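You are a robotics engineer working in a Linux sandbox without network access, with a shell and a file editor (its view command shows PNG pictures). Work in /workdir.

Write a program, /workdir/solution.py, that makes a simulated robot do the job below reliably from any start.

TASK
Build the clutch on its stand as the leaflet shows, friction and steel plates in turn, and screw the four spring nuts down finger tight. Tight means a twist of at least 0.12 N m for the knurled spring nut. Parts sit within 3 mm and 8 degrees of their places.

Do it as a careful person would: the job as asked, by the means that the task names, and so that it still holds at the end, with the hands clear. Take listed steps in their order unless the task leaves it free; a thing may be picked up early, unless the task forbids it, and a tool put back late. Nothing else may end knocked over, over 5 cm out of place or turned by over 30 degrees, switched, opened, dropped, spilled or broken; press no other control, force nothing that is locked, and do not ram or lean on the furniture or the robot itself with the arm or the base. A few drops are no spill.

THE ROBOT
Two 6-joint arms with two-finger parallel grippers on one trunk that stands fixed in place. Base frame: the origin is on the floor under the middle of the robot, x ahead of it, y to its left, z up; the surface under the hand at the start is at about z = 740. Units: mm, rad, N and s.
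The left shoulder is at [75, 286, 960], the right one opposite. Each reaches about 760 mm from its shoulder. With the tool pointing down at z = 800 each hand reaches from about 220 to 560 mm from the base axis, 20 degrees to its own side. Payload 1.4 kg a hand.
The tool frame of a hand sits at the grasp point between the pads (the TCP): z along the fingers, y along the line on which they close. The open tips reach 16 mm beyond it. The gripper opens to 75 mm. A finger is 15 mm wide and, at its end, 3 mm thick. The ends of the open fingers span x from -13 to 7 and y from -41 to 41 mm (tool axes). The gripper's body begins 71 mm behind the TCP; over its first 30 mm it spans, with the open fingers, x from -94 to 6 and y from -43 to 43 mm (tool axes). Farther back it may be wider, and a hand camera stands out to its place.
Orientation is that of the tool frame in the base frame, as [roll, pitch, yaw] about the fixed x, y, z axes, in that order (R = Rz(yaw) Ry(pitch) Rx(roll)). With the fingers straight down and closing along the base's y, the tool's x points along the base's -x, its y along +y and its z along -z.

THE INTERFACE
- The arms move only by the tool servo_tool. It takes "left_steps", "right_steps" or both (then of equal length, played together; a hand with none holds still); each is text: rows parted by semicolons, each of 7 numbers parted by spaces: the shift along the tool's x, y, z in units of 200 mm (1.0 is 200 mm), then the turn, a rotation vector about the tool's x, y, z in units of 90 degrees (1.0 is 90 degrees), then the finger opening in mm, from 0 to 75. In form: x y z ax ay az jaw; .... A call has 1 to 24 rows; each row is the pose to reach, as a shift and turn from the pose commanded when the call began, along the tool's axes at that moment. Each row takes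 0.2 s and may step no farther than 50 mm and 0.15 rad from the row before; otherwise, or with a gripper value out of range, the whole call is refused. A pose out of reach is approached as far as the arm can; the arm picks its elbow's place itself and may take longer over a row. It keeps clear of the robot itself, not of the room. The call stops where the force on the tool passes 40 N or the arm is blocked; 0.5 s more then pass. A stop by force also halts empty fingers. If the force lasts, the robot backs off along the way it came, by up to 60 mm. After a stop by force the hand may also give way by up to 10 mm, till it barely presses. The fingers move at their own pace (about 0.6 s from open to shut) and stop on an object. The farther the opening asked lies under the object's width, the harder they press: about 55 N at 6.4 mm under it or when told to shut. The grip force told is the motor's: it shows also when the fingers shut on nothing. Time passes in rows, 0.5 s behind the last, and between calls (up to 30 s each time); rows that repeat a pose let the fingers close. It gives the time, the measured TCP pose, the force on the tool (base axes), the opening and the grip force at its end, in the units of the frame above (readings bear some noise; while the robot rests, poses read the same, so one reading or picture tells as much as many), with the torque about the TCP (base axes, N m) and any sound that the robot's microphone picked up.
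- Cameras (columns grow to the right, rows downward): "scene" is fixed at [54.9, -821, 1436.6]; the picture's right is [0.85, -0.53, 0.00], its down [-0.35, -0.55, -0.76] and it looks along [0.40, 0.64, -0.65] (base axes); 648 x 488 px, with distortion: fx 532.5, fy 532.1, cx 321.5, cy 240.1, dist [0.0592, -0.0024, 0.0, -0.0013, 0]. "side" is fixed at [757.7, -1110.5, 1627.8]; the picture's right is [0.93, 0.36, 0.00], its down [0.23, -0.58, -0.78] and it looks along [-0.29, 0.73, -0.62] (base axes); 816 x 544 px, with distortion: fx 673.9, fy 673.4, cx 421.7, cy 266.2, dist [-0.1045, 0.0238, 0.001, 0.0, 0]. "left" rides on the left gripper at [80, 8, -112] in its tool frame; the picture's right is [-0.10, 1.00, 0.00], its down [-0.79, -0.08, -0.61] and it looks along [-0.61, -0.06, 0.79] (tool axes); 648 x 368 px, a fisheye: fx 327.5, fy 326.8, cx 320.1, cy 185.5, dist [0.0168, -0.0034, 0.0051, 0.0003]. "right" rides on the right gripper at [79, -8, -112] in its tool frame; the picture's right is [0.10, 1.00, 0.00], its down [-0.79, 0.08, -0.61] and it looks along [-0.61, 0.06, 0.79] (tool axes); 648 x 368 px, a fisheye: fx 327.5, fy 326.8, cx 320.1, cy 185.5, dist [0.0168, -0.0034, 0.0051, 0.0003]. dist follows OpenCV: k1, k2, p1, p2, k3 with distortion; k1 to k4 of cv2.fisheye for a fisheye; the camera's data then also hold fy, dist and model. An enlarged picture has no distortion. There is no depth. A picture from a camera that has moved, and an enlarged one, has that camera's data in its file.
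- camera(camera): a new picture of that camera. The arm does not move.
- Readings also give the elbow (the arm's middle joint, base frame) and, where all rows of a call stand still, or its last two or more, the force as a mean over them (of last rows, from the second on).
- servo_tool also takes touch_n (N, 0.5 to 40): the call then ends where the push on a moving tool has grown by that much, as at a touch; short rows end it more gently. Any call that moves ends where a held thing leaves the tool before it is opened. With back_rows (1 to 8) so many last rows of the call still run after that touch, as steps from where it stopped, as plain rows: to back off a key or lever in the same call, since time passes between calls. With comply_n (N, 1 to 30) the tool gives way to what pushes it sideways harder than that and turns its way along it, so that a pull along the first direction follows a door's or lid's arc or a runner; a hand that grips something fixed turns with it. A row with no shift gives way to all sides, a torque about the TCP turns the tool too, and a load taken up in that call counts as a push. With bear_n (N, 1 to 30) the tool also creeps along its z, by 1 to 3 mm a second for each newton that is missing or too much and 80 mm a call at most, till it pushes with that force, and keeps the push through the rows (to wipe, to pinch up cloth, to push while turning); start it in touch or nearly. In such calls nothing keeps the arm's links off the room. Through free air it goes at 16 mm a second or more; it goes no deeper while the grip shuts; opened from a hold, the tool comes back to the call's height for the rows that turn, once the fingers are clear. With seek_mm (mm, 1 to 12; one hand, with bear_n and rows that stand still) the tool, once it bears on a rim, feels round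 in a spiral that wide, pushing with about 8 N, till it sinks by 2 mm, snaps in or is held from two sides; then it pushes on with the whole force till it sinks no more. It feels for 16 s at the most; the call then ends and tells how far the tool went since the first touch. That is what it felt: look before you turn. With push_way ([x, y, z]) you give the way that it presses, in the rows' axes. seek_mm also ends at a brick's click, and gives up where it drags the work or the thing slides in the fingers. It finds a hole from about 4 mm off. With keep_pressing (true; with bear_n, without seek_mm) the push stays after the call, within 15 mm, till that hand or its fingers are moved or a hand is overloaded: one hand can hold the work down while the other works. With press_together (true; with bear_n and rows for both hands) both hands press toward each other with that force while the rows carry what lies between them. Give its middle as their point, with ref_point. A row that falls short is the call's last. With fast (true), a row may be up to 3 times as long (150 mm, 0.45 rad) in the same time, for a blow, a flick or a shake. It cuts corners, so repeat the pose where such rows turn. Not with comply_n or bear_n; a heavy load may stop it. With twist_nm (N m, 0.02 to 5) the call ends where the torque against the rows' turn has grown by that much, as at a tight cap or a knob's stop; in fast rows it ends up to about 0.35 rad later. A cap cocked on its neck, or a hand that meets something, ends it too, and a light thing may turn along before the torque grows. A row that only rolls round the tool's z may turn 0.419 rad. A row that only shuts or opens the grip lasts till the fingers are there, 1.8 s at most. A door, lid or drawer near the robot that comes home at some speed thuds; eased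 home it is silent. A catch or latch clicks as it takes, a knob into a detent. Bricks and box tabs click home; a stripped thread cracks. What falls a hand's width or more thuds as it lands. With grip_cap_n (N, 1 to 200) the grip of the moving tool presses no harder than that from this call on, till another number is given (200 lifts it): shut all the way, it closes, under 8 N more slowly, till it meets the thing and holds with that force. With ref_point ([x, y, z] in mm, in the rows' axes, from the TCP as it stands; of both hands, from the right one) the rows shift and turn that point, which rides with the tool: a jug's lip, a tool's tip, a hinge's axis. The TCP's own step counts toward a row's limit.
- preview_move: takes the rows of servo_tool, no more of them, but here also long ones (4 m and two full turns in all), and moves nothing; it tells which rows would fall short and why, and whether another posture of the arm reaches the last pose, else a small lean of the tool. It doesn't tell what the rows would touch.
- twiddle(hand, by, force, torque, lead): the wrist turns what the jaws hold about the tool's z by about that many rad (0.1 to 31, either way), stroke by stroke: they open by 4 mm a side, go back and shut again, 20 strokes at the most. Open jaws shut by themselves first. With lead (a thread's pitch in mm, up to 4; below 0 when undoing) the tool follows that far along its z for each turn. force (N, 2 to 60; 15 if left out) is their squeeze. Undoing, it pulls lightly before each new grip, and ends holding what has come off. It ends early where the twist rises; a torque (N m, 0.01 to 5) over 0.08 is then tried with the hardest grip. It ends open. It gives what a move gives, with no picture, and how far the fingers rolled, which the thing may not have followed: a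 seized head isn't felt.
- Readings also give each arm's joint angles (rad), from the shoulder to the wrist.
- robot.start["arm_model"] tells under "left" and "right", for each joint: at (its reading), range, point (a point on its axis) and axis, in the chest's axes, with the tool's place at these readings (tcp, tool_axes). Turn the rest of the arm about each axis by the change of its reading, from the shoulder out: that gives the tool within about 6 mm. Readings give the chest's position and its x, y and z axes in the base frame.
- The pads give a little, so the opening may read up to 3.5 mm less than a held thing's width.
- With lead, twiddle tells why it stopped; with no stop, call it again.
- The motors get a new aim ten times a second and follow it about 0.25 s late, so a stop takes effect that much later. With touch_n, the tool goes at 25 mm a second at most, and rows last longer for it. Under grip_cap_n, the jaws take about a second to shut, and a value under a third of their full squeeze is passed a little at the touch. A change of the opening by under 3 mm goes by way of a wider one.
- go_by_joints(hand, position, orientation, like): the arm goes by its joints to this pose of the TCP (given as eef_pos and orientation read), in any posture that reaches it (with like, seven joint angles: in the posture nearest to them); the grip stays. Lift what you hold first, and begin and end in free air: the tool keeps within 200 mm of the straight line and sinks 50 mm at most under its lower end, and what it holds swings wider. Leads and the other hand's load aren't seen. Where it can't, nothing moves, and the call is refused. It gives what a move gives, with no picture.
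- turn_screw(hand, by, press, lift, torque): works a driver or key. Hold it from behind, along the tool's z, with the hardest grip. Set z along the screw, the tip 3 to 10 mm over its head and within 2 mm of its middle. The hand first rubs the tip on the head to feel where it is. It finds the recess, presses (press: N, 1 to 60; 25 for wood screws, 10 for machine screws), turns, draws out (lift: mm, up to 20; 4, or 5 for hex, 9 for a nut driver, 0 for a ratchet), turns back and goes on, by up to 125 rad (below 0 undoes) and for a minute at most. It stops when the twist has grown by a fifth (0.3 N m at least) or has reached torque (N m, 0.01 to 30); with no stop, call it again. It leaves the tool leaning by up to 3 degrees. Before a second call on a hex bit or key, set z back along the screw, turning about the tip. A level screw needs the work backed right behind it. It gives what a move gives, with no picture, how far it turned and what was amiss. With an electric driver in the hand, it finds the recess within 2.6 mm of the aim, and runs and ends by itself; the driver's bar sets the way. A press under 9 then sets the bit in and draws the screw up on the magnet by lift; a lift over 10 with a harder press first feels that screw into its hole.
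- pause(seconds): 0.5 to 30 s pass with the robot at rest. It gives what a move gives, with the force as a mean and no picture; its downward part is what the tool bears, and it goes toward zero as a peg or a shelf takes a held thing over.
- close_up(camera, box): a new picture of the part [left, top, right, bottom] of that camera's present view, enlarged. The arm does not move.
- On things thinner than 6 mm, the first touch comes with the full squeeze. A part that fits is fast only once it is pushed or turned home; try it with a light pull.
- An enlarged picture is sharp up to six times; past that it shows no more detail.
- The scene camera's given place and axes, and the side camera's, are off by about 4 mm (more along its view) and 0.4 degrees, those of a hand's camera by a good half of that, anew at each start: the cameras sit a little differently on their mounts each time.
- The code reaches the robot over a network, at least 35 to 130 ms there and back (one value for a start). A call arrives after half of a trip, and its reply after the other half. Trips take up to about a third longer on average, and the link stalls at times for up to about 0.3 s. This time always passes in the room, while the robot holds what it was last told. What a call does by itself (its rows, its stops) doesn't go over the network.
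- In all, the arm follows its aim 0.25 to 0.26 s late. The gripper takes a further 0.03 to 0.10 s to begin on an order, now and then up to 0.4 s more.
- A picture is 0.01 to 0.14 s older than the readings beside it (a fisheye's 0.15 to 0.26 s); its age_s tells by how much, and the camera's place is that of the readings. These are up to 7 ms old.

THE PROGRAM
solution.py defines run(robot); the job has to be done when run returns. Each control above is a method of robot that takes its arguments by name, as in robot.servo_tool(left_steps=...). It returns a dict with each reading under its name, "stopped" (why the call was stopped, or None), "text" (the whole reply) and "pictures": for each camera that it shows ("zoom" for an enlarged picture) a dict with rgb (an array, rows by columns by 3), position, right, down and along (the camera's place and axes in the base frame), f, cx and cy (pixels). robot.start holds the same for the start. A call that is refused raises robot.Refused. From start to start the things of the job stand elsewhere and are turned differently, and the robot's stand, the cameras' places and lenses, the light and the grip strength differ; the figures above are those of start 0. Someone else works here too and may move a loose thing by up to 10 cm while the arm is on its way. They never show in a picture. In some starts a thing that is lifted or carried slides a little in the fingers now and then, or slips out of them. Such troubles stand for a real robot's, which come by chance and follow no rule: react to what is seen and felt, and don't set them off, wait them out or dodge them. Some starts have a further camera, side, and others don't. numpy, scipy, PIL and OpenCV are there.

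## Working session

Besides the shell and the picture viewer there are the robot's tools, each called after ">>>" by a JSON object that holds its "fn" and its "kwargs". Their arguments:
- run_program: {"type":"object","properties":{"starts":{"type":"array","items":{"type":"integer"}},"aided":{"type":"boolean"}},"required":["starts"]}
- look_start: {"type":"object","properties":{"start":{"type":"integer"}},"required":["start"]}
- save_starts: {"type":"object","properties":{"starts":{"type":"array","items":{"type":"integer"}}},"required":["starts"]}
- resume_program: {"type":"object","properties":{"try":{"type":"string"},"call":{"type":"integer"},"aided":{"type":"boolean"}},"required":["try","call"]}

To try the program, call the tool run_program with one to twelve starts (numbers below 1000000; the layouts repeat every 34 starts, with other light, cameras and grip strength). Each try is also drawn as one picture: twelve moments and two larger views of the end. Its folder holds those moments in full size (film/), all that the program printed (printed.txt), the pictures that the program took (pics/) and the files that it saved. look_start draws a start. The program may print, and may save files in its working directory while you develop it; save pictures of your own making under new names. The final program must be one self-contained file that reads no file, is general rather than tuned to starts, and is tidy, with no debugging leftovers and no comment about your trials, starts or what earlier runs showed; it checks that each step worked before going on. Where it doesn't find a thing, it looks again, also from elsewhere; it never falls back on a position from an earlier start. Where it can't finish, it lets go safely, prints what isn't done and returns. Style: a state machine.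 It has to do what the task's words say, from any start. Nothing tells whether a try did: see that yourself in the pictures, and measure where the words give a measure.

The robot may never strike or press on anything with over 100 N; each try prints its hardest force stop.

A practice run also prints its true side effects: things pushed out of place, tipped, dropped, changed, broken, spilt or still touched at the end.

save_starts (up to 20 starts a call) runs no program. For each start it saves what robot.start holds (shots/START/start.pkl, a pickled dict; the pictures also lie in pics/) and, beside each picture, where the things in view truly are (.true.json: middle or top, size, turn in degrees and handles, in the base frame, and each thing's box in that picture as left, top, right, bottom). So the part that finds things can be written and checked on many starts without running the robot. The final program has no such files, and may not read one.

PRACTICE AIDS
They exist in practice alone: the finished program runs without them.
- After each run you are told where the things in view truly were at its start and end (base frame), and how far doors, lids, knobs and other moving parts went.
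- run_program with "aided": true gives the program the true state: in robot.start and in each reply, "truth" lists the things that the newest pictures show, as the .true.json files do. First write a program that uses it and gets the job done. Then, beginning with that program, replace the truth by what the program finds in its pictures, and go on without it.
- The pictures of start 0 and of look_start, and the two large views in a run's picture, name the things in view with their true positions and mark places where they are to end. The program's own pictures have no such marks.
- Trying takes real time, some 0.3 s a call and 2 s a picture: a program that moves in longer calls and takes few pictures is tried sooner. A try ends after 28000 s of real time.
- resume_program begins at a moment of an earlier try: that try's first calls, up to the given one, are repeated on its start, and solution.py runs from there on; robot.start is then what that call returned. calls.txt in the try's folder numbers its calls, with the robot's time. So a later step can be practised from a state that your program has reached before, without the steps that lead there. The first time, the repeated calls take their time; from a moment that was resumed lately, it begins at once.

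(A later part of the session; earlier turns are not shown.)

```bash
cd /workdir && cat src/j_job.py
```

```text
# ---------------------------------------------------------------------------
# The job, as a state machine. Each state's method returns the next state.
# ---------------------------------------------------------------------------

class State(Enum):
    PREPARE = auto()  # learn how the cameras and arms sit, and where the stand is
    SURVEY = auto()   # look over the bench for the parts
    CHOOSE = auto()   # choose the next part, the arm and the grasp
    LOOK = auto()     # look closely at that part and what is about it
    PICK = auto()     # take it
    STAGE = auto()    # set it down where it can be taken better
    FIT = auto()      # put it in its place on the stand
    CHECK = auto()    # see whether it sits there
    SCREW = auto()    # turn a nut down till it is tight
    RECOVER = auto()  # get the hand free after a trouble
    FINISH = auto()   # let go, clear the hands away and report
    DONE = auto()


class Job(Fitter):
    PATIENCE = 14  # troubles borne in one step

    def __init__(self, robot):
        super().__init__(robot)
        self.plan = None
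        self.placed = None  # the part that was let go on the stand, until it is seen to sit there
        self.tight = False  # whether that part is a nut whose twist has risen
        self.fresh = []     # the parts in the last close look
        self.hints = []     # places at which to look first for a lost part
        self.misses = []    # the grasps that were tried in this step
        self.troubles = self.looks = self.surveys = 0

    @property
    def step(self):
        return STEPS[len(self.room.built)]

    def needed(self, kind):
        return sum(step.kind is kind for step in STEPS[len(self.room.built):])

    def known(self, kind):
        return [part for part in self.room.loose if part.kind is kind]

    def run(self, state=State.PREPARE):
        while state is not State.DONE:
            state = self.advance(state)

    def advance(self, state):
        try:
            state = getattr(self, state.name.lower())()
        except (Trouble, self.robot.Refused) as trouble:
            print("%s: %s" % (state.name.capitalize(), trouble))
            self.troubles += 1
            state = State.RECOVER
        return State.FINISH if self.troubles > self.PATIENCE and state is not State.DONE else state

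    def prepare(self):
        if not self.sightings:
            for arm in self.arms:
                arm.find_fingers()
            self.use(self.arms[1 - self.troubles % 2])
            self.find_stand()
        self.room.leaflet = UNSEEN_LEAFLET
        for arm in sorted(self.arms, key=lambda arm: arm is not self.arm):
            self.use(arm)
            self.calibrate()
        return State.SURVEY

    def glance(self, point, distance, yaw=None):
        """A wide picture of the bench about a point, or None if the arm can't get there."""
        try:
            self.face(point, distance, yaw, 0, 75)
        except Unreachable:
            return None
        view = self.arm.look()
        if self.home(view, self.room.fixture, point, [10, 10, 4, 1, 1, 1.5], 25, 1.5) and not self.surveys:
            self.sightings.append((self.arm, self.arm.links, inv(view.eye), point, 0.5))
        return view

    def notice(self, view):
        """Takes what a picture shows into the list of loose parts. Tells which parts are new in it."""
        room, found, kept = self.room, detect(view, self.room), []
        for part in room.loose:
            if plain(view, part) and not part.on_stand:
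                part.match /= 2
        for part in distinct(found + room.loose):
            lacking = sum(other.kind is part.kind for other in kept) < self.needed(part.kind)
            if part.match > (0.2 if lacking else 0.5):
                kept.append(part)
        room.loose = kept
        return [part for part in found if part in kept]

    def viewpoints(self):
        """Where to look, and with which arm: at the hints, then along the bench; more finely after the first time."""
        for point in self.hints:
            for yaw in (-35, 35):
                arm = min(self.arms, key=lambda arm: norm(arm.span(point)) - 100 * (arm is self.arm))
                yield arm, point, 330, arm.bearing(point) + yaw
        xs, ys, distance = ((-245, -90, 70), (80, 240, 400), 280) if self.surveys else ((-165, 30), (110, 330), 370)
        yaw = (0, 35, -35)[self.surveys % 3]
        for arm in sorted(self.arms, key=lambda arm: arm is not self.arm):
            for k, y in enumerate(ys):
                for x in xs[::(-1) ** k]:
                    yield arm, np.array([x, y if arm is self.left else -y, BOARD_TOP]), distance, yaw

    def survey(self):
        views = []
        for arm, point, distance, yaw in self.viewpoints():
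            self.use(arm)
            view = self.glance(point, distance, yaw)
            if view and not self.surveys:
                views.append(view)
            elif view:
                self.fresh = self.notice(view) * (self.looks > 1)
                if all(len(self.known(step.kind)) >= self.needed(step.kind) for step in STEPS):
                    break
        if views:
            self.adjust()
            self.room.leaflet = find_leaflet(views) or UNSEEN_LEAFLET
            for view in views:
                self.notice(view)
        self.hints, self.surveys = [], self.surveys + 1
        return State.CHOOSE

    def candidates(self):
        """Lists of the parts to take next, the most urgent first."""
        room, due = self.room, self.known(self.step.kind)
        if room.astray:
            yield room.astray
            return
        if self.step.kind is BASKET and self.troubles < 5:
            yield [part for part in room.loose if not part.kind.large and part.middle[0] > -20
                   and norm(part.middle) < 200 and hemmed_in(self.arms, room, part)]
        yield due
        yield [part for part in room.loose if part not in due and any(
            norm(part.middle - other.middle) < part.kind.radius + other.kind.radius + 45 for other in due)]

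    def choose(self):
        if len(self.room.built) == len(STEPS):
            return State.FINISH
        for parts in self.candidates():
            plans = [make_plan(self.room, arm, self.builder, self.step, part, self.misses)
                     for part in parts for arm in self.arms]
            plans = [plan for plan in plans if plan.grasp]
            if plans:
                break
        else:
            print("Choose: no %s is seen within reach" % self.step.kind.name)
            self.troubles += 3
            return State.SURVEY

        def ready(plan):
            return plan.part.on_stand or plan.part in self.fresh and plan.arm is self.arm

        self.plan = max(plans, key=lambda plan: plan.rating + 3 * self.looks * ready(plan) + 2 * (plan.arm is self.arm))
        return State.PICK if ready(self.plan) else State.LOOK

    def look(self):
        part, large = self.plan.part, self.plan.part.kind.large
        self.looks += 1
        self.troubles += self.looks > 4
        self.use(self.plan.arm)
        self.face(part.middle, 230 if large else 200, hand_yaw(part.T @ self.plan.grasp.local), 5, 75)
        view = self.arm.look(part.middle, 100 if large else 75)
        self.home(view, self.room.fixture, part.middle, [8, 8, 3, 0.5, 0.5, 1], 14, 1)
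        self.room.loose.remove(part)
        self.fresh = self.notice(view)
        if any(other.kind is part.kind and norm(other.middle - part.middle) < 100 for other in self.fresh):
            return State.CHOOSE
        self.hints = [part.middle]
        return State.SURVEY

    def pick(self):
        plan = self.plan
        self.looks, self.fresh = 0, []
        self.misses.append((plan.arm, plan.part.T @ plan.grasp.local))
        self.troubles += len(self.misses) > 4
        self.use(plan.arm)
        self.take(plan.part, plan.grasp)
        if not self.held:
            self.fresh = [plan.part]
            self.withdraw()
            return State.CHOOSE
        return State.FIT if plan.spot is None else State.STAGE

    def stage(self):
        arm, room = self.arm, self.room
        arm.frame = arm.calibrated
        self.held.T = arm.tool @ self.hold
        spots = free_spots(room, arm, self.builder, self.held)
        spot, _ = best_spot(room, arm, spots, self.held, self.hold, self.width)
        if spot is None:
            spot = any_spot(room, arm, spots, self.held, self.hold)
        self.set_down(spot)
        return State.CHOOSE

    def fit(self):
        arm, room, step, part = self.arm, self.room, self.step, self.held

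        def tool(height):
            return raised(step.datum(room), height - step.seat) @ place @ inv(self.hold)

        arm.frame = arm.calibrated
        place, rating = best_place(room, arm, step, self.hold, self.width, -1)
        if rating > 0:
            vantage = tool(room.top + APPROACH)
            if step.kind in (BASKET, HUB, PRESSURE_PLATE):
                vantage = self.first_clear([vantage @ pose((0, y, z)) for z in (-6, -25, -45) for y in (115, -115, 90, -90)])
            self.go(vantage)
            arm.settle(vantage, tries=1)
            self.see_hold()
            self.see_site(step.mate)
            place, rating = best_place(room, arm, step, self.hold, self.width, -1, place)
        if rating <= 0:
            return State.STAGE
        above = tool(room.top + APPROACH)
        if norm(step_to(arm.tool, above) * [1, 1, 1, 100, 100, 100]) > 15:
            arm.rush(arm.line(raised(above, 3), 3))
            arm.settle(above, tries=1)
        if step.kind.large:
            arm.settle(tool(room.top + 8), (1.5, 2.5), tries=3)

        heights = np.arange(step.release[0], step.release[1] + 0.1, 0.5)
        clear = room.space([tool(height) for height in heights], hand_points(self.width + 2 * LET_GO)) > 1.2
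        release, seat = heights[clear.argmax() if clear.any() else -1], step.datum(room) @ place
        if step.gate is None:
            self.line_up(raised(seat, release + 1 - step.seat), step.within, 0)
        else:
            self.enter(step, seat, release)
        self.let_go(LET_GO)
        part.T, self.placed, self.tight = seat, part, False
        room.loose.append(part)
        self.withdraw()
        return State.CHECK

    def check(self):
        room, step, part = self.room, self.step, self.placed
        least, unscrewed, fits = 0.18 if step.kind.large else 0.25, step.kind is NUT and not self.tight, []
        for turn in (0, 45, -45):
            self.face(part.middle, 200 if step.kind.large else 160, self.arm.bearing(part.middle) + turn,
                      10 if step.kind.large else 25, 75)
            view = self.see_site()
            view.neighbours, seat = room.assembly, raised(part.T, step.seat - part.T[2, 3])
            fits.append(find_placed(view, step, seat, unscrewed))
            if fits[-1].match > least and sits(step, seat, fits[-1].T, unscrewed):
                break
        else:
            self.placed, fit = None, best_of(fits)
            part.T, part.match = fit.T, 1
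            if fit.match > least:
                raise Trouble("the %s is not seated" % step.kind.name)
            room.loose.remove(part)
            self.hints = [seat[:3, 3]]
            raise Trouble("the %s is not to be seen in its place" % step.kind.name)
        if unscrewed:
            part.T = raised(seat, fits[-1].T[2, 3] - step.seat)
            return State.SCREW
        part.T = pose((*fits[-1].T[:2, 3], step.seat)) @ spin(yaw_of(fits[-1].T)) if step.kind in (BASKET, HUB) else seat
        room.loose.remove(part)
        room.built.append(part)
        self.placed, self.misses, self.troubles = None, [], 0
        return State.CHOOSE

    def screw(self):
        nut = self.placed
        ways = [(arm, tilt, *sweep(self.room, arm, nut.middle, tilt)) for arm in self.arms for tilt in range(0, 41, 10)]
        arm, tilt, first, last = max(ways, key=lambda way: way[2] - way[3] - way[1] / 2 + 20 * (way[0] is self.arm))
        angle = first - last
        if angle < 15:
            raise Trouble("the hand has no room to turn the nut")
        self.use(arm)
        arm.frame = arm.calibrated
        post = self.straddle(nut, (first + last) / 2, tilt)
        start = nut_pose(post, first, tilt)
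        for _ in range(int(360 * (nut.T[2, 3] - self.step.seat) / PITCH / angle)):
            if self.stroke(start, post, angle, self.LIGHT_GRIP, 17, fast=True):
                break
        for _ in range(int(1000 / angle)):
            if "torque" in self.stroke(start, post, min(angle, 90), 0, 4, twist_nm=self.TWIST):
                self.tight = True
                break
        arm.grip(self.CLEAR_OF_NUT)
        nut.T = raised(nut.T, self.step.seat - nut.T[2, 3])
        self.withdraw()
        self.troubles += not self.tight
        return State.CHECK

    def recover(self):
        self.fresh = []
        if self.held:
            self.arm.grip(self.arm.jaw)
            if not self.holding():
                self.hints = [np.r_[self.arm.tool[:2, 3], BOARD_TOP]]
                self.let_go(WIDE_GAP)
        elif self.placed and self.placed.kind is NUT:
            self.arm.grip(self.CLEAR_OF_NUT)
        self.withdraw()
        if self.held:
            return State.STAGE
        if self.placed:
            return State.CHECK
        if any(self.sighted(arm) < 2 for arm in self.arms):
            return State.PREPARE
        return State.SURVEY if self.hints or not self.surveys else State.CHOOSE

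    def finish(self):
        for action in [self.stage] * self.holding() + [self.withdraw, self.stand_back]:
            try:
                action()
            except (Trouble, self.robot.Refused) as trouble:
                print("Finish: %s" % trouble)
        left = [step.kind.name for step in STEPS[len(self.room.built):]]
        print("Not fitted: %s." % ", ".join(left) if left else "The clutch is built and its four nuts are tight.")
        return State.DONE


def run(robot):
    Job(robot).run()
```

```bash
cd /workdir && cat src/g_plan.py
```

```text
# ---------------------------------------------------------------------------
# Planning: the leaflet's steps, how to take hold of a part, and where to bring it.
# ---------------------------------------------------------------------------

class Step:
    """One part to fit, with the heights of its underside.

    seat: where it belongs. gate: where it meets the rim that it has to pass, if it is held
    till then. release: the range in which to let it go. within: how well to aim, in mm.
    mate: the part whose place and turn it has to follow.
    """

    def __init__(self, kind, seat, gate, release, within, mate=None):
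        self.kind, self.seat, self.gate, self.release, self.within, self.mate = kind, seat, gate, release, within, mate

    def datum(self, room):
        T = next((part.T for part in room.fitted(self.mate)), ORIGIN)
        return pose((*T[:2, 3], self.seat)) @ spin(yaw_of(T))

    def places(self, room):
        """The places that are free for the part, in the datum's frame."""
        if self.kind not in (SPRING, NUT):
            return [ORIGIN]
        places = [pose((*post, 0)) for post in POSTS]
        return [T for T in places
                if all(norm((self.datum(room) @ T - part.T)[:2, 3]) > 12 for part in room.fitted(self.kind))]


STEPS = [
    Step(BUSH, 10, 39, (11.5, 20), 0.8),
    Step(BASKET, 10, 28.5, (11.5, 15), 1.5),
    Step(WASHER, 28.2, 39, (31.5, 36), 1.2),
    Step(HUB, 19.3, 39, (21, 25), 1.2),
    Step(FRICTION_PLATE, 22.8, None, (39.5, 47), 1.0, BASKET),
    Step(STEEL_PLATE, 25.6, None, (39.5, 47), 1.0, HUB),
    Step(FRICTION_PLATE, 27.3, None, (39.5, 47), 1.0, BASKET),
    Step(STEEL_PLATE, 30.1, None, (39.5, 47), 1.0, HUB),
    Step(FRICTION_PLATE, 32, None, (39.5, 47), 1.0, BASKET),
    Step(PRESSURE_PLATE, 35, 71.8, (55, 66), 1.2, HUB),
    Step(BEARING, 47.2, 52, (49.5, 53.5), 0.7, HUB),
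    *[Step(SPRING, 42, 71.8, (44, 58), 1.3, HUB)] * 4,
    *[Step(NUT, 60.5, 71.8, (67, 67), 0.7, HUB)] * 4,
    Step(PIN, 44, 54.7, (45, 51), 0.6, BEARING),
]

TILTS = -25, -12, 0, 15, 30, 45
APPROACH = 16   # how high over the clutch a part is brought in
GAP = 5.5       # between each open finger and the part that it is about to take
LET_GO = 2.5    # between each finger and a part that it has fitted
WIDE_GAP = 8    # between each finger and a part that it has set down
RIGHTING = {BUSH: 28, SPRING: 20, NUT: 28, BEARING: 35, WASHER: 35, PIN: 8}  # let go at this tilt, it still stands up


class Grasp:
    """A tool pose in a part's frame, the part's width between the pads, and what speaks against it."""

    def __init__(self, local, width, gap, handicap):
        self.local, self.width, self.handicap = local, width, handicap
        self.opening = min(75, width + 2 * gap)


class Plan:
    """Which arm takes which part, and how. spot is the tool pose that sets it down, if it isn't to be fitted yet."""

    def __init__(self, rating, arm, part, grasp=None, spot=None):
        self.rating, self.arm, self.part, self.grasp, self.spot = rating, arm, part, grasp, spot


def hand_tilt(T):
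    return np.arctan2(-T[..., 2, 0], -T[..., 2, 2]) / DEG


def hand_yaw(T):
    return np.arctan2(-T[..., 0, 1], T[..., 1, 1]) / DEG


def pinches(part, cramped):
    """Where a part can be pinched as it lies: the point, the hand's yaw, the width, the reach and the skew."""
    kind, yaw, tilt = part.kind, yaw_of(part.T), tilt_of(part.T)
    if kind in PLATES:
        rims = [(0, 39.8, 54.9), (22.5, 39.8, 49.5)] if kind is FRICTION_PLATE else [(15, 36.2, 49.4), (0, 39.4, 49.4)]
        return [(carry(part.T @ spin(a), ((inner + outer) / 2, 0, kind.pinch)), yaw + a + turn, outer - inner, kind.reach, 0)
                for first, inner, outer in rims for a in np.arange(first, 360, kind.period) for turn in (-90, 90)]
    point = carry(part.T, EZ * kind.pinch) if part.upright or kind is PIN else part.middle
    if part.upright or tilt > 165:
        yaws = np.arange(0, 360, 7.5 if cramped else 15)
        if kind is HUB or kind is PRESSURE_PLATE and not cramped:
            yaws = yaw + np.arange(45 * (kind is HUB), 360, 90)
        reach = kind.reach if part.upright else min(kind.reach, point[2] - part.skin[:, 2].min() - 1.3)
        return [(point, a, kind.width, reach, 0) for a in yaws]
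    found = [(point, part.heading + turn + skew, kind.width, 5, abs(skew))
             for turn in (0, 180) for skew in (0, -14, 14, -28, 28)[:5 if cramped else 1]]
    if abs(tilt - 90) < 20:
        found += [(part.middle, part.heading + turn, kind.height, 5, 0) for turn in (-90, 90)]
    return found


def grasps(part, cramped):
    """The ways to take a part; where it is cramped, also shallower, off centre or with less of a gap."""
    kind, ways, tilts = part.kind, [(0, 0, GAP)], TILTS
    if cramped:
        tall = kind.height - kind.pinch + kind.reach > 9 if part.upright else abs(tilt_of(part.T) - 90) > 25
        ways = [(up, along, gap) for up in (0, 2.5, 6)[:2 + tall] for along in (0, -3, 3)[:1 if kind.large else 3]
                for gap in (GAP, 3.5)]
        tilts += (38, 50)
    back, found = inv(part.T), []
    for point, yaw, width, reach, skew in pinches(part, cramped):
        level = carry(spin(yaw), EX)
        for tilt in tilts:
            tool = hand_pose(point, yaw, tilt) @ pose(-pinch_point(tilt, reach))
            found += [Grasp(back @ pose(up * EZ + along * level) @ tool, width, gap + skew / 14,
                            skew / 5 + (up + abs(along)) / 2) for up, along, gap in ways]
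    return found


def rate(room, arm, poses, opening, floor=-np.inf):
    """How good each tool pose is: by clearance, reach to spare and an easy posture. Below 0 it won't do."""
    poses = np.array(poses)
    opening = np.broadcast_to(opening, len(poses))
    spare, space = arm.solve(poses)[1], np.full(len(poses), -10.0)
    for jaw in set(opening[spare > 0]):
        some = (spare > 0) & (opening == jaw)
        space[some] = room.space(poses[some], hand_points(jaw), floor)
    askew = np.abs(wrap(hand_yaw(poses) - arm.bearing(poses[0, :3, 3]))) / 60 + np.abs(hand_tilt(poses) - 15) / 25
    return np.where(space > 0, 5 + 2.5 * np.minimum(space, 4) + np.minimum(spare, 12) / 4 - askew, space - 1)


def rated_grasps(room, arm, part, cramped):
    """The grasps that the arm can make: (rating, tool pose, grasp)."""
    ways = grasps(part, cramped)
    tools = part.T @ np.array([grasp.local for grasp in ways])
    floor = floor_at(part.middle) if part.kind is WASHER else support(part.kind, part.middle, not part.upright)
    ratings = rate(room, arm, tools, [grasp.opening for grasp in ways], floor)
    return [(rating - grasp.handicap, tool, grasp) for rating, tool, grasp in zip(ratings, tools, ways) if rating > 0]


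def hemmed_in(arms, room, part):
    """Whether the clutch, once it is built, will be in the way of taking the part."""
    later = copy(room)
    later.loose = []
    later.built = [Part(step.kind, raised(place, step.seat)) for step in set(STEPS) for place in step.places(Room())]
    return all(rating < 13 for arm in arms for rating, _, _ in rated_grasps(later, arm, part, False))


def best_place(room, arm, step, hold, width, margin, favourite=None):
    """The place and turn, in the datum's frame, at which the arm best fits a part that it holds so; and its rating."""
    turns = np.arange(0, 360, 15 if step.kind is BASKET else step.kind.period or 15)
    places = np.array([place @ spin(turn) for place in step.places(room) for turn in turns])
    tools = raised(step.datum(room), step.release[1] - step.seat) @ places @ inv(hold)
    spare = arm.solve(raised(tools, room.top + APPROACH - step.release[1]))[1]
    rating = np.where(spare > margin, rate(room, arm, tools, width + 2 * LET_GO) * np.clip(0.5 + spare / 20, 0, 1), -10)
    best = np.argmax(rating + [4 * np.array_equal(place, favourite) * (merit > 0) for place, merit in zip(places, rating)])
    return places[best], rating[best]


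def free_spots(room, arm, builder, part):
    """Clear places on the board that both arms reach, with ratings; the best few."""
    grid = np.array([(x, y, BOARD_TOP + 2.0) for x in range(-195, 70, 15) for y in range(-405, 410, 15)])
    room_for = part.kind.radius + (4 if part.kind.large else 16)
    a = np.arange(12) * np.pi / 6
    disc = np.vstack([np.c_[r * np.cos(a), r * np.sin(a), 0 * a] for r in np.linspace(3, room_for, 4)])
    space = np.minimum(room.clearance(grid[:, None] + disc, BOARD_TOP), -beside(BOARD, grid) - room_for)
    free = (space > 4) & ((grid[:, 0] < -60) | (norm(grid, axis=1) > 140))
    grid, rating = grid[free], np.minimum(space[free], 20) / 5
    if not len(grid):
        return []
    top, tilts = EZ * 70, np.array([0, 15, 30, 45])
    reached = builder.solve([hand_pose(top, builder.bearing(top), tilt) for tilt in tilts])[1] > 5 - tilts / 4.4
    for hand, tilt in ((builder, tilts[reached.argmax()]), (arm, 45)):
        poses = np.array([hand_pose(point + 15 * EZ, hand.bearing(point), tilt) for point in grid])
        spare = np.minimum(hand.solve(poses)[1], room.space(poses, HAND_BODY))
        rating += np.where(spare > 0, np.minimum(spare, 15) / 4, -20)
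    rating -= norm(grid - part.middle, axis=1) / 120
    spots = []
    for k in np.argsort(-rating):
        if rating[k] > -8 and len(spots) < 6 and all(norm(grid[k] - point) > 50 for point, _ in spots):
            spots.append((grid[k] - 2 * EZ, rating[k]))
    return spots


def best_spot(room, arm, spots, part, hold, width):
    """The tool pose that best sets down a part held so, and its rating.

    It is best left standing. One that lies may also be laid along the arm, to be stood up from there.
    """
    kind, poses, bonuses = part.kind, [], []
    for tilt in [hand_tilt(part.T @ inv(hold))] if kind.large else [*range(-30, 48, 5), 48]:
        tool = hand_pose((0, 0, 0), 0, tilt)
        T = tool @ hold
        lean = Part(kind, T).lean
        if lean < RIGHTING.get(kind, 5):
            bonus, yaws = np.full(7, 6 - 2.5 * lean / RIGHTING.get(kind, 5)), np.linspace(-90, 90, 7)
        elif 66 < lean < 116 and not part.upright:
            turns = np.array([160, 180, 200] + [-20, 0, 20] * (kind in ALIKE) + [115, 245, 90, 270])
            bonus, yaws = -2 - abs(lean - 88) / 10 - abs(wrap(turns, 180)) / 15, turns - Part(kind, T).heading
        else:
            continue
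        bottom = carry(T, kind.skin)[:, 2].min()
        drop = max(0.0, bottom - carry(tool, hand_points(0))[:, 2].min())
        foot = np.r_[Part(kind, T).middle[:2], bottom - drop]
        for point, rating in spots if drop < 4.5 else ():
            poses += [pose(point) @ spin(arm.bearing(point) + yaw) @ pose(-foot) @ tool for yaw in yaws]
            bonuses += list(bonus + rating / 2 - drop / 3)
    if not poses:
        return None, -np.inf
    rating = rate(room, arm, poses, width + 2 * WIDE_GAP, BOARD_TOP)
    rating = np.where(rating > 0, rating / 2 + bonuses, -np.inf)
    return poses[rating.argmax()], rating.max()


def any_spot(room, arm, spots, part, hold):
    """A tool pose that sets down a part held so, however it then comes to lie."""
    for point, _ in spots:
        for tilt in (hand_tilt(part.T @ inv(hold)), 15, 30, 0):
            tool = hand_pose(point, arm.bearing(point), tilt)
            bottom = carry(tool, np.vstack([hand_points(0), carry(hold, part.kind.skin)]))[:, 2].min()
            tool = pose(np.r_[(point - Part(part.kind, tool @ hold).middle)[:2], point[2] - bottom]) @ tool
            if rate(room, arm, [tool], 40, BOARD_TOP)[0] > 0:
                return tool
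    raise Unreachable("there is no place to set the %s down" % part.kind.name)


def shortlist(room, arm, part, cramped, misses):
    """The best grasp of each sort, best first. Grasps like those that went wrong count for less."""
    def like(tool, other):
        return norm((tool - other)[:3, 3]) < 15 and abs(wrap(hand_yaw(tool) - hand_yaw(other), 180)) < 25

    rated = [(rating - 4 * sum(hand is arm and like(tool, other) for hand, other in misses), tool, grasp)
             for rating, tool, grasp in rated_grasps(room, arm, part, cramped)]
    sorts = {}
    for rating, tool, grasp in sorted(rated, key=lambda entry: -entry[0]):
        side = round(grasp.local[:3, 3] @ grasp.local[:3, 1] / 45) if part.upright else round(hand_yaw(tool) / 45)
        sorts.setdefault((round(hand_tilt(tool)), grasp.width, side), (rating, grasp))
    return list(sorts.values())


def make_plan(room, arm, builder, step, part, misses):
    """The best that the arm can do with the part: fit it in this step, or else bring it to where that is easier."""
    best, spots, at_stand = Plan(-np.inf, arm, part), None, copy(arm)
    at_stand.frame = arm.calibrated
    for cramped in (False, True):
        choices = shortlist(room, arm, part, cramped, misses)
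        for rating, grasp in choices if part.upright and part.kind is step.kind else ():
            if rating + 10 > best.rating:
                placing = best_place(room, at_stand, step, inv(grasp.local), grasp.width, 1)[1]
                if placing > 0 and min(rating, placing + 3) + 10 > best.rating:
                    best = Plan(min(rating, placing + 3) + 10, arm, part, grasp)
        for rating, grasp in choices[:14] if best.rating < 19 else ():
            spots = free_spots(room, arm, builder, part) if spots is None else spots
            spot, setting = best_spot(room, arm, spots, part, inv(grasp.local), grasp.width)
            if 0.6 * rating + 0.5 * setting > best.rating:
                best = Plan(0.6 * rating + 0.5 * setting, arm, part, grasp, spot)
        if best.grasp and choices and choices[0][0] > 13:
            break
    return best


def nut_pose(post, yaw, tilt):
    """The tool pose whose pads cover a nut over all of its way down the stud at post."""
    return hand_pose((*post[:2], 69), yaw, tilt) @ pose(-pinch_point(tilt, 5))


def sweep(room, arm, post, tilt):
    """The first and the last yaw of the longest clockwise turn that the hand can make about a nut."""
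    yaws = arm.bearing(post) + np.arange(75, -76, -7.5)
    poses = np.array([nut_pose(post, yaw, tilt) for yaw in yaws])
    good = (rate(room, arm, poses, NUT.width + 9) > 9) & (arm.solve(raised(poses, APPROACH))[1] > 2)
    runs = [(a, b) for a in range(len(yaws)) for b in range(a, len(yaws)) if good[a:b + 1].all()]
    return yaws[list(max(runs, key=lambda run: run[1] - run[0], default=(10, 10)))]


def find_placed(view, step, seat, unscrewed):
    """The part that was let go over its seat, at whatever height and whichever way up it has come to rest."""
    def near(guess):
        fit = locate(view, alone(kind.shape), guess, [3, 3, 3, 3, 3, 4], 5, (-4, 0, 4) if kind.period else (0,), tries=3)
        fit.T = steadied(view, kind, fit.T, seat)
        return fit if fit.T[2, 3] > step.seat - 2.5 else Fit(seat)

    kind = step.kind
    fit = best_of(near(raised(seat, height)) for height in np.arange(0, (step.gate or 45) - step.seat + 5, 5))
    if kind.large and not sits(step, seat, fit.T, False):
        level = raised(seat, fit.T[2, 3] - step.seat)
        tips = [np.r_[0, 0, 0, carry(spin(way), 7 * DEG * EX)] for way in range(0, 360, 45)]
        fit = best_of([fit] + [near(nudged(level, tip)) for tip in tips])
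    elif kind is PIN:
        on_its_head = near(flipped(PIN, raised(fit.T, PIN_STEM)))
        fit = on_its_head if on_its_head.match > max(0.3, 0.8 * fit.match) else fit
    elif unscrewed and fit.T[2, 3] < step.seat + 4 and knurl(view, fit.T) < -0.3:
        fit.T = flipped(NUT, fit.T)
    return fit


def sits(step, seat, T, unscrewed):
    """Whether a part at T is in its seat; or on its way there, if it is a nut that is yet to be screwed down."""
    high = step.gate - 1.5 if unscrewed else step.seat + 2.5
    return norm((T - seat)[:2, 3]) < 2.5 and T[2, 3] < high and tilt_of(T) < (6 if step.kind.large else 9)
```

```bash
cd /workdir && cat src/f_finding.py
```

```text
# ---------------------------------------------------------------------------
# Finding things: the board, the leaflet and the loose parts in a picture.
# ---------------------------------------------------------------------------

UNSEEN_LEAFLET = pose((115, 0, TABLE_TOP)), 440  # where it may be, at the worst
COLOURS = [NUT], [SPRING, BUSH], [BEARING], [PIN, WASHER]  # small parts that are blue, yellow, red and dark


def register(view, body, pivot, doubt, span, grain=0.8, least=0.2):
    """Corrects the view's camera pose by a body whose place is known. Tells the correction and the fit."""
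    fit = locate(view, [(shape, pose(-pivot) @ T) for shape, T in body], pose(pivot), doubt, span, grain=grain, tries=3)
    correction = pose(pivot) @ inv(fit.T) if fit.match > least else ORIGIN
    view.eye = correction @ view.eye
    view.hand, view.blockers = ([(shape, correction @ T) for shape, T in solids] for solids in (view.hand, view.blockers))
    return correction, fit


def tints(rgb):
    """The logarithms of red to green and of blue to green, and of green."""
    red, green, blue = np.moveaxis(np.log(rgb + 4), -1, 0)
    return red - green, blue - green, green


def from_above(view, xs, ys, z):
    """The picture laid out on a level grid, and where the grid is in sight."""
    points = np.stack(np.broadcast_arrays(xs[:, None], ys, z), -1)
    flat = points.reshape(-1, 3)
    return view.sample(view.rgb, view.project(flat).reshape(len(xs), -1, 2)), view.shows(flat).reshape(len(xs), -1)


def find_leaflet(views):
    """The pose of the middle of the leaflet's foot and half its width, from where table turns to paper."""
    xs, ys, feet = np.arange(98.0, 280, 2), np.arange(-450.0, 450, 6), []
    for view in views:
        rgb, seen = from_above(view, xs, ys, TABLE_TOP)
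        red, blue, level = tints(rgb)
        grey = seen & (abs(red) < 0.13) & (abs(blue) < 0.15)
        step = grey[6:] & grey[:-6] & (level[6:] - level[:-6] > 0.25)
        feet += [(xs[column.argmax() + 5], y) for column, y in zip(step.T, ys) if column.any()]
    if len(feet) < 20:
        return None
    feet = np.array(feet)
    lines = [carry(spin(-yaw), np.c_[feet, 0 * feet[:, 0]]) for yaw in range(-30, 31)]
    votes = np.array([(abs(p[:, :1] - xs) < 3.5).sum(0) for p in lines])
    k, column = np.unravel_index(votes.argmax(), votes.shape)
    x, y, _ = lines[k][abs(lines[k][:, 0] - xs[column]) < 5].T
    ends = np.percentile(y, (2, 98))
    return spin(k - 30) @ pose((np.median(x) - 2, ends.mean(), TABLE_TOP)), np.ptp(ends) / 2 + 30


def on_bench(room, point):
    behind, aside = room.behind_leaflet(point) if room.leaflet else (-1, 0)
    return beside(BOARD, point) < 110 and point[0] > BOARD[0] - BOARD[2] - 55 and (behind < 4 or aside > 0)


def circles(view, room):
    """Places where the picture shows a circle as big as one of the large parts."""
    xs, ys, z = np.arange(-340.0, 240, 2), np.arange(-560.0, 560, 2), BOARD_TOP + 6
    rgb, seen = from_above(view, xs, ys, z)
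    tone = 8 * np.sqrt(rgb + 6)
    gx, gy = cv2.Sobel(tone, -1, 0, 1) / 4, cv2.Sobel(tone, -1, 1, 0) / 4
    slope = np.sqrt((gx ** 2 + gy ** 2).sum(2))
    weight = cv2.erode(seen.astype(np.float32), None) / (slope + 1) / (slope + 12)
    dx, dy = np.mgrid[-32:33, -32:33] * 2.0
    angle, score = 2 * np.arctan2(dy, dx), 0
    for radius in (49.5, 58):
        band = np.exp(-0.5 * ((np.hypot(dx, dy) - radius) / 1.8) ** 2)
        parts = ((gx ** 2 - gy ** 2, np.cos(angle)), (2 * gx * gy, np.sin(angle)))
        score = np.maximum(score, sum(cv2.filter2D(g.sum(2) * weight, -1, band * k / band.sum()) for g, k in parts))
    rows, columns = np.nonzero((score == cv2.dilate(score, np.ones((41, 41)))) & (score > 0.2))
    places = [np.array([xs[i], ys[j], z]) for i, j in zip(rows, columns)]
    return [place for place in places if on_bench(room, place) and norm(place[:2]) > 70]


def looks_like(view, part):
    """Whether the part's rim has the colour of its kind, and its middle is solid or open as it should be."""
    a = np.arange(0, 2 * np.pi, 0.1)
    woody = []
    for radius in (44, 24):
        points = carry(part.T, np.c_[radius * np.cos(a), radius * np.sin(a), 3 + 0 * a])
        points = points[view.shows(points)]
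        if len(points) < 12:
            return False
        woody.append(np.median(tints(view.sample(view.rgb, view.project(points)[None]))[0]) > 0.1)
    rim, middle = woody
    if part.kind in PLATES:
        return rim == (part.kind is FRICTION_PLATE) and (middle or beside(BOARD, part.middle) > -25)
    return not rim and not middle


def large_parts(view, room):
    parts = []
    for place in circles(view, room):
        rough = []
        for kind in (BASKET, HUB, PRESSURE_PLATE) + PLATES:
            guess = pose((*place[:2], floor_at(place) + 5 * (kind in PLATES)))
            fits = scan(view, alone(kind.shape), [guess @ spin(a) for a in range(0, kind.period, 5)], 22, 1.5)
            rough += [Part(kind, fit.T, fit.match) for fit in fits[:1] if looks_like(view, Part(kind, fit.T))]
        found = []
        for part in sorted(rough, key=lambda part: -part.match)[:2]:
            expected = rested(view, part, floor_at(part.middle) + 5 * (part.kind in PLATES))
            fit = locate(view, alone(part.kind.shape), expected, [5, 5, 4, 1, 1, 5], 5, (-3, 3, 15), 1, 4)
            found.append(Part(part.kind, pose(fit.T[:3, 3]) @ spin(yaw_of(fit.T)), fit.match))
        if found and best_of(found).match > 0.28:
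            parts.append(best_of(found))
    return parts


def rested(view, part, floor):
    """The part's pose after sliding along the line of sight till its lowest point is at floor."""
    sight = part.middle - view.eye[:3, 3]
    return pose(sight * (floor - part.skin[:, 2].min()) / sight[2]) @ part.T


def steadied(view, kind, T, expected):
    """A picture tells a small part's distance poorly: slides it along the line of sight, toward over its expected place."""
    if kind.large:
        return T
    middle = Part(kind, T).middle
    sight = unit(middle - view.eye[:3, 3])
    slide = (Part(kind, expected).middle - middle)[:2] @ sight[:2] / (sight[:2] @ sight[:2] + 0.15)
    return pose(np.clip(slide, -4, 4) * sight) @ T


def support(kind, middle, leaning):
    """The height of what a small part with its middle there would rest on."""
    if beside(Room.BASE, middle) < 0:
        return 0
    if kind is WASHER and norm(middle[:2] - PEDESTAL[:2]) < 20:
        return PEDESTAL[5]
    return BOARD_TOP if beside(BOARD, middle) < (-2 if leaning else 3) else TABLE_TOP


def flipped(kind, T):
    return T @ pose(EZ * kind.height, np.diag([1.0, -1, -1]))


def knurl(view, T):
    """How much plainer a nut's flutes are at the top of pose T than at its foot. Its true foot is smooth."""
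    eye = carry(inv(T), view.eye[:3, 3])
    a = np.arctan2(eye[1], eye[0]) + np.arange(-52, 53, 1.5) * DEG
    wave, depths = np.hanning(len(a) - 1) * np.exp(1j * FLUTES * a[1:]), []
    for heights in (np.arange(9.75, 11.6, 0.25), np.arange(0.25, 2.1, 0.25)):
        points = np.stack(np.broadcast_arrays(7.9 * np.cos(a), 7.9 * np.sin(a), heights[:, None]), -1).reshape(-1, 3)
        tone = view.sample(view.tone, view.project(carry(T, points)).reshape(len(heights), -1, 2))
        depths.append(norm(wave @ np.diff(tone, axis=1), axis=1).mean() + 1)
    return np.log(depths[0] / depths[1])


def attitudes(room, kind, view, pixel, close):
    """The ways in which a small part seen at a pixel may rest, more finely if seen close: kind, pose, doubt and handicap."""
    pace, leans = (10, (26, 34, 42)) if close else (20, (35,))
    ways = [(0, 0, 0.5, 0)] + [(0, 180, 0.5, 0)] * (kind not in ALIKE)
    if kind is not WASHER:
        ways += [(yaw, 76 if kind is PIN else 90, 1, 0.02) for yaw in range(0, 180 if kind in ALIKE else 360, pace)]
    if kind is not PIN:
        ways += [(yaw, tilt, 8, 0.04) for yaw in range(0, 360, 2 * pace) for tilt in leans]
    for yaw, tilt, lean, handicap in ways:
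        centred = spin(yaw) @ pose(R=rot(EY * tilt * DEG)) @ pose(-EZ * kind.height / 2)
        for floor in (TABLE_TOP, BOARD_TOP, PEDESTAL[5], 0):
            T = pose(view.at_height(pixel, floor - carry(centred, kind.skin)[:, 2].min())[0]) @ centred
            if support(kind, Part(kind, T).middle, lean > 1) == floor:
                unpropped = lean > 1 and room.space(T, kind.skin, floor)[0] > 5
                yield kind, T, [6, 6, 1.5, lean, lean, 10], handicap + 0.1 * unpropped


class Patches:
    """Where a picture has the colour of a kind of small part, apart from the fingers and from other things."""

    def __init__(self, view, kind, others, scale):
        self.view, self.scale, self.close = view, scale, scale > 3
        self.free = ~self.covered([carry(T, shape.creases[:, :3]) for shape, T in view.hand[:2]], 1.5)
        if kind in (BEARING, PIN, WASHER):
            self.free &= ~self.covered([part.skin for part in others] + [cuboid(*Room.BASE), cuboid(*BLOCK)], 3)
        else:
            self.free &= ~self.covered([part.skin for part in others if any({kind, part.kind} <= set(kinds) for kinds in COLOURS)], 3)
        mask = cv2.morphologyEx((self.coloured(kind) & self.free).astype(np.uint8), cv2.MORPH_CLOSE, self.disc(1.2))
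        cv2.drawContours(mask, cv2.findContours(mask, cv2.RETR_EXTERNAL, cv2.CHAIN_APPROX_SIMPLE)[0], -1, 1, -1)
        count, labels = cv2.connectedComponents(self.opened(mask))
        self.blobs = [labels == k for k in range(1, count)]

    def disc(self, radius):
        return cv2.getStructuringElement(cv2.MORPH_ELLIPSE, (2 * int(radius * self.scale) + 1,) * 2)

    def opened(self, mask):
        return cv2.morphologyEx(mask.astype(np.uint8), cv2.MORPH_OPEN, self.disc(3.5))

    def covered(self, solids, margin):
        mask = sum(map(self.view.silhouette, solids), np.zeros(self.view.size[::-1], np.uint8))
        return cv2.dilate(mask, self.disc(margin)) > 0

    def coloured(self, kind):
        red, blue, level = tints(self.view.rgb)
        if kind is NUT:
            return blue - red > 0.55
        if kind in (SPRING, BUSH):
            pixels = np.indices(self.view.size).T.reshape(-1, 2)
            wood = np.any([beside(BOARD, self.view.at_height(pixels, z)) < 6 for z in (RAIL_TOP, TABLE_TOP)], 0)
            return (blue < np.where(wood.reshape(blue.shape), -0.6, -0.35)) & (red < 0.35 - blue / 5)
        if kind is BEARING:
            return (red > 0.36) & (blue > -0.7) & (red + blue / 2 > 0.2)
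        small = cv2.resize((level * 40).astype(np.uint8), None, fx=0.25, fy=0.25, interpolation=cv2.INTER_AREA)
        shade = cv2.resize(cv2.medianBlur(small, 2 * int(7 * self.scale) + 1), tuple(self.view.size)) / 40 - level
        return (shade > 0.9) | (shade > 0.4) & (red < 0.1) & (blue > -0.12)

    def overlap(self, part, blob):
        """How well the part accounts for the blob, from 0 to 1. Of the bearing only the nearer seal has colour."""
        eye, skin = self.view.eye[:3, 3], part.skin
        if part.kind is BEARING:
            near = BEARING.height * (carry(inv(part.T), eye)[2] > 4)
            skin = carry(part.T, BEARING.shape.circle(0, 0, 12, near)[:, :3])
        hidden = TRAY.hides(eye, skin + 2 * EZ)
        hull, slack = self.view.silhouette(skin if hidden.all() else skin[~hidden]) & self.free, 10 * self.scale ** 2
        return ((hull & blob).sum() + slack) / ((hull | blob).sum() + 2 * slack)

    def explain(self, blob, guesses, span=7, share=0.5):
        """The small part that best accounts for the edges and, for a share of its rating, for the blob."""
        def rated(kind, fit, handicap):
            return Part(kind, fit.T, (1 - share) * fit.match + share * self.overlap(Part(kind, fit.T), blob) - handicap)

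        view, rough, parts = self.view, [], []
        for kind, expected, doubt, handicap in guesses:
            fits = scan(view, alone(kind.shape), [expected], span, 0.5, 3 if self.close else 1)
            if fits:
                rough.append((best_of(rated(kind, fit, handicap) for fit in fits), expected, doubt, handicap))
        rough.sort(key=lambda guess: -guess[0].match)
        for part, expected, doubt, handicap in rough[:5] + [guess for guess in rough[5:] if guess[3] <= 0]:
            kind = part.kind
            fit = refine(view, alone(kind.shape), part.T, expected, doubt, (9, 6, 4, 3, 2) if self.close else (5, 3, 2))
            if kind is SPRING and self.close:
                coil = (scan(view, kind.detail, [fit.T @ spin(turn) for turn in kind.turns], 1, 0.3) or [fit])[0].T
                fit = refine(view, kind.detail, coil, expected @ spin(yaw_of(inv(expected) @ coil)), doubt, (5, 4, 3, 2))
            parts.append(rated(kind, fit, handicap))
        return best_of(parts) if parts else None


def middle_of(blob):
    return np.argwhere(blob).mean(0)[::-1]


def small_parts(view, room, large):
    scale, parts = view.scale(view.at_height(view.size * (0.5, 0.3), BOARD_TOP)[0]), []
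    for kinds in COLOURS:
        patches = Patches(view, kinds[0], room.built + large + parts, scale)
        for blob in patches.blobs:
            while blob.any():
                place = view.at_height(middle_of(blob), BOARD_TOP)[0]
                if not on_bench(room, place) or not 90 < blob.sum() / view.scale(place) ** 2 < 1800:
                    break
                ways = [way for kind in kinds for way in attitudes(room, kind, view, middle_of(blob), patches.close)]
                part = patches.explain(blob, ways)
                if part is None or part.match < 0.35 or not view.silhouette(part.skin)[blob].any():
                    break
                if part.kind is NUT and patches.close and knurl(view, part.T) < 0:
                    part.T = flipped(NUT, part.T)
                parts.append(part)
                blob = patches.opened(blob & ~view.silhouette(part.skin)) > 0
    return parts


def recognise(view, room, part, span, anyhow):
    """A small part as a close picture shows it near its place: resting as was thought, or else anyhow."""
    kind, others, scale = part.kind, copy(room), 5
    others.loose = [other for other in room.loose if other is not part]
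    patches = Patches(view.shrunk(view.scale(part.middle) / scale), kind, others.built + others.loose, scale)
    small, doubt = patches.view, part.doubt(0.6 * span, 3, 1 if part.level else 6, 6)
    pixel, blob = small.project(part.middle)[0], np.zeros_like(patches.free)
    nearest = min(patches.blobs, key=lambda blob: norm(middle_of(blob) - pixel), default=None)
    if nearest is not None and norm(middle_of(nearest) - pixel) < (span + kind.radius / 2) * scale:
        pixel, blob = middle_of(nearest), nearest
    guesses = [(kind, part.T, doubt, -0.02 * anyhow)]
    if anyhow and kind not in ALIKE:
        guesses.append((kind, flipped(kind, part.T), doubt, 0))
    if anyhow and not part.on_stand:
        guesses += attitudes(others, kind, small, pixel, True)
    seen = patches.explain(blob, guesses, span, 0.2)
    if seen is None or seen.match < 0.22:
        return None
    if kind is NUT and knurl(small, seen.T) < -0.3 * np.sign(seen.T[:3, 2] @ part.T[:3, 2]):
        seen.T = flipped(NUT, seen.T)
    seen.T = refine(view, kind.detail, seen.T, seen.T, seen.doubt(3, 2, 0.5, 1), (5, 3, 2)).T
    return seen


def plain(view, part):
    """Whether the picture could not miss the part, were it there."""
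    return view.scale(part.middle) > 2 and view.shows(part.skin).mean() > 0.8


def detect(view, room):
    """The loose parts in a picture. The less of a part is in sight, and the farther off, the less it counts."""
    view.neighbours = []
    large = large_parts(view, room)
    view.neighbours = room.fixture
    small = small_parts(view, room, large + [part for part in room.loose if part.kind.large and not plain(view, part)])
    view.neighbours = []
    for part in large + small:
        part.match *= (0.5 + view.shows(part.skin).mean() / 2) * min(1, view.scale(part.middle) / 1.4) ** 0.3
    return large + small


def distinct(parts):
    """The likeliest of the parts, such that no two are in one place."""
    kept = []
    for part in sorted(parts, key=lambda part: -part.match):
        if all(norm((part.middle - other.middle)[:2]) > 0.8 * (part.kind.radius + other.kind.radius)
               or part.kind.large != other.kind.large and {part.kind, other.kind}.isdisjoint((PIN, BEARING))
               for other in kept):
            kept.append(part)
    return kept
```

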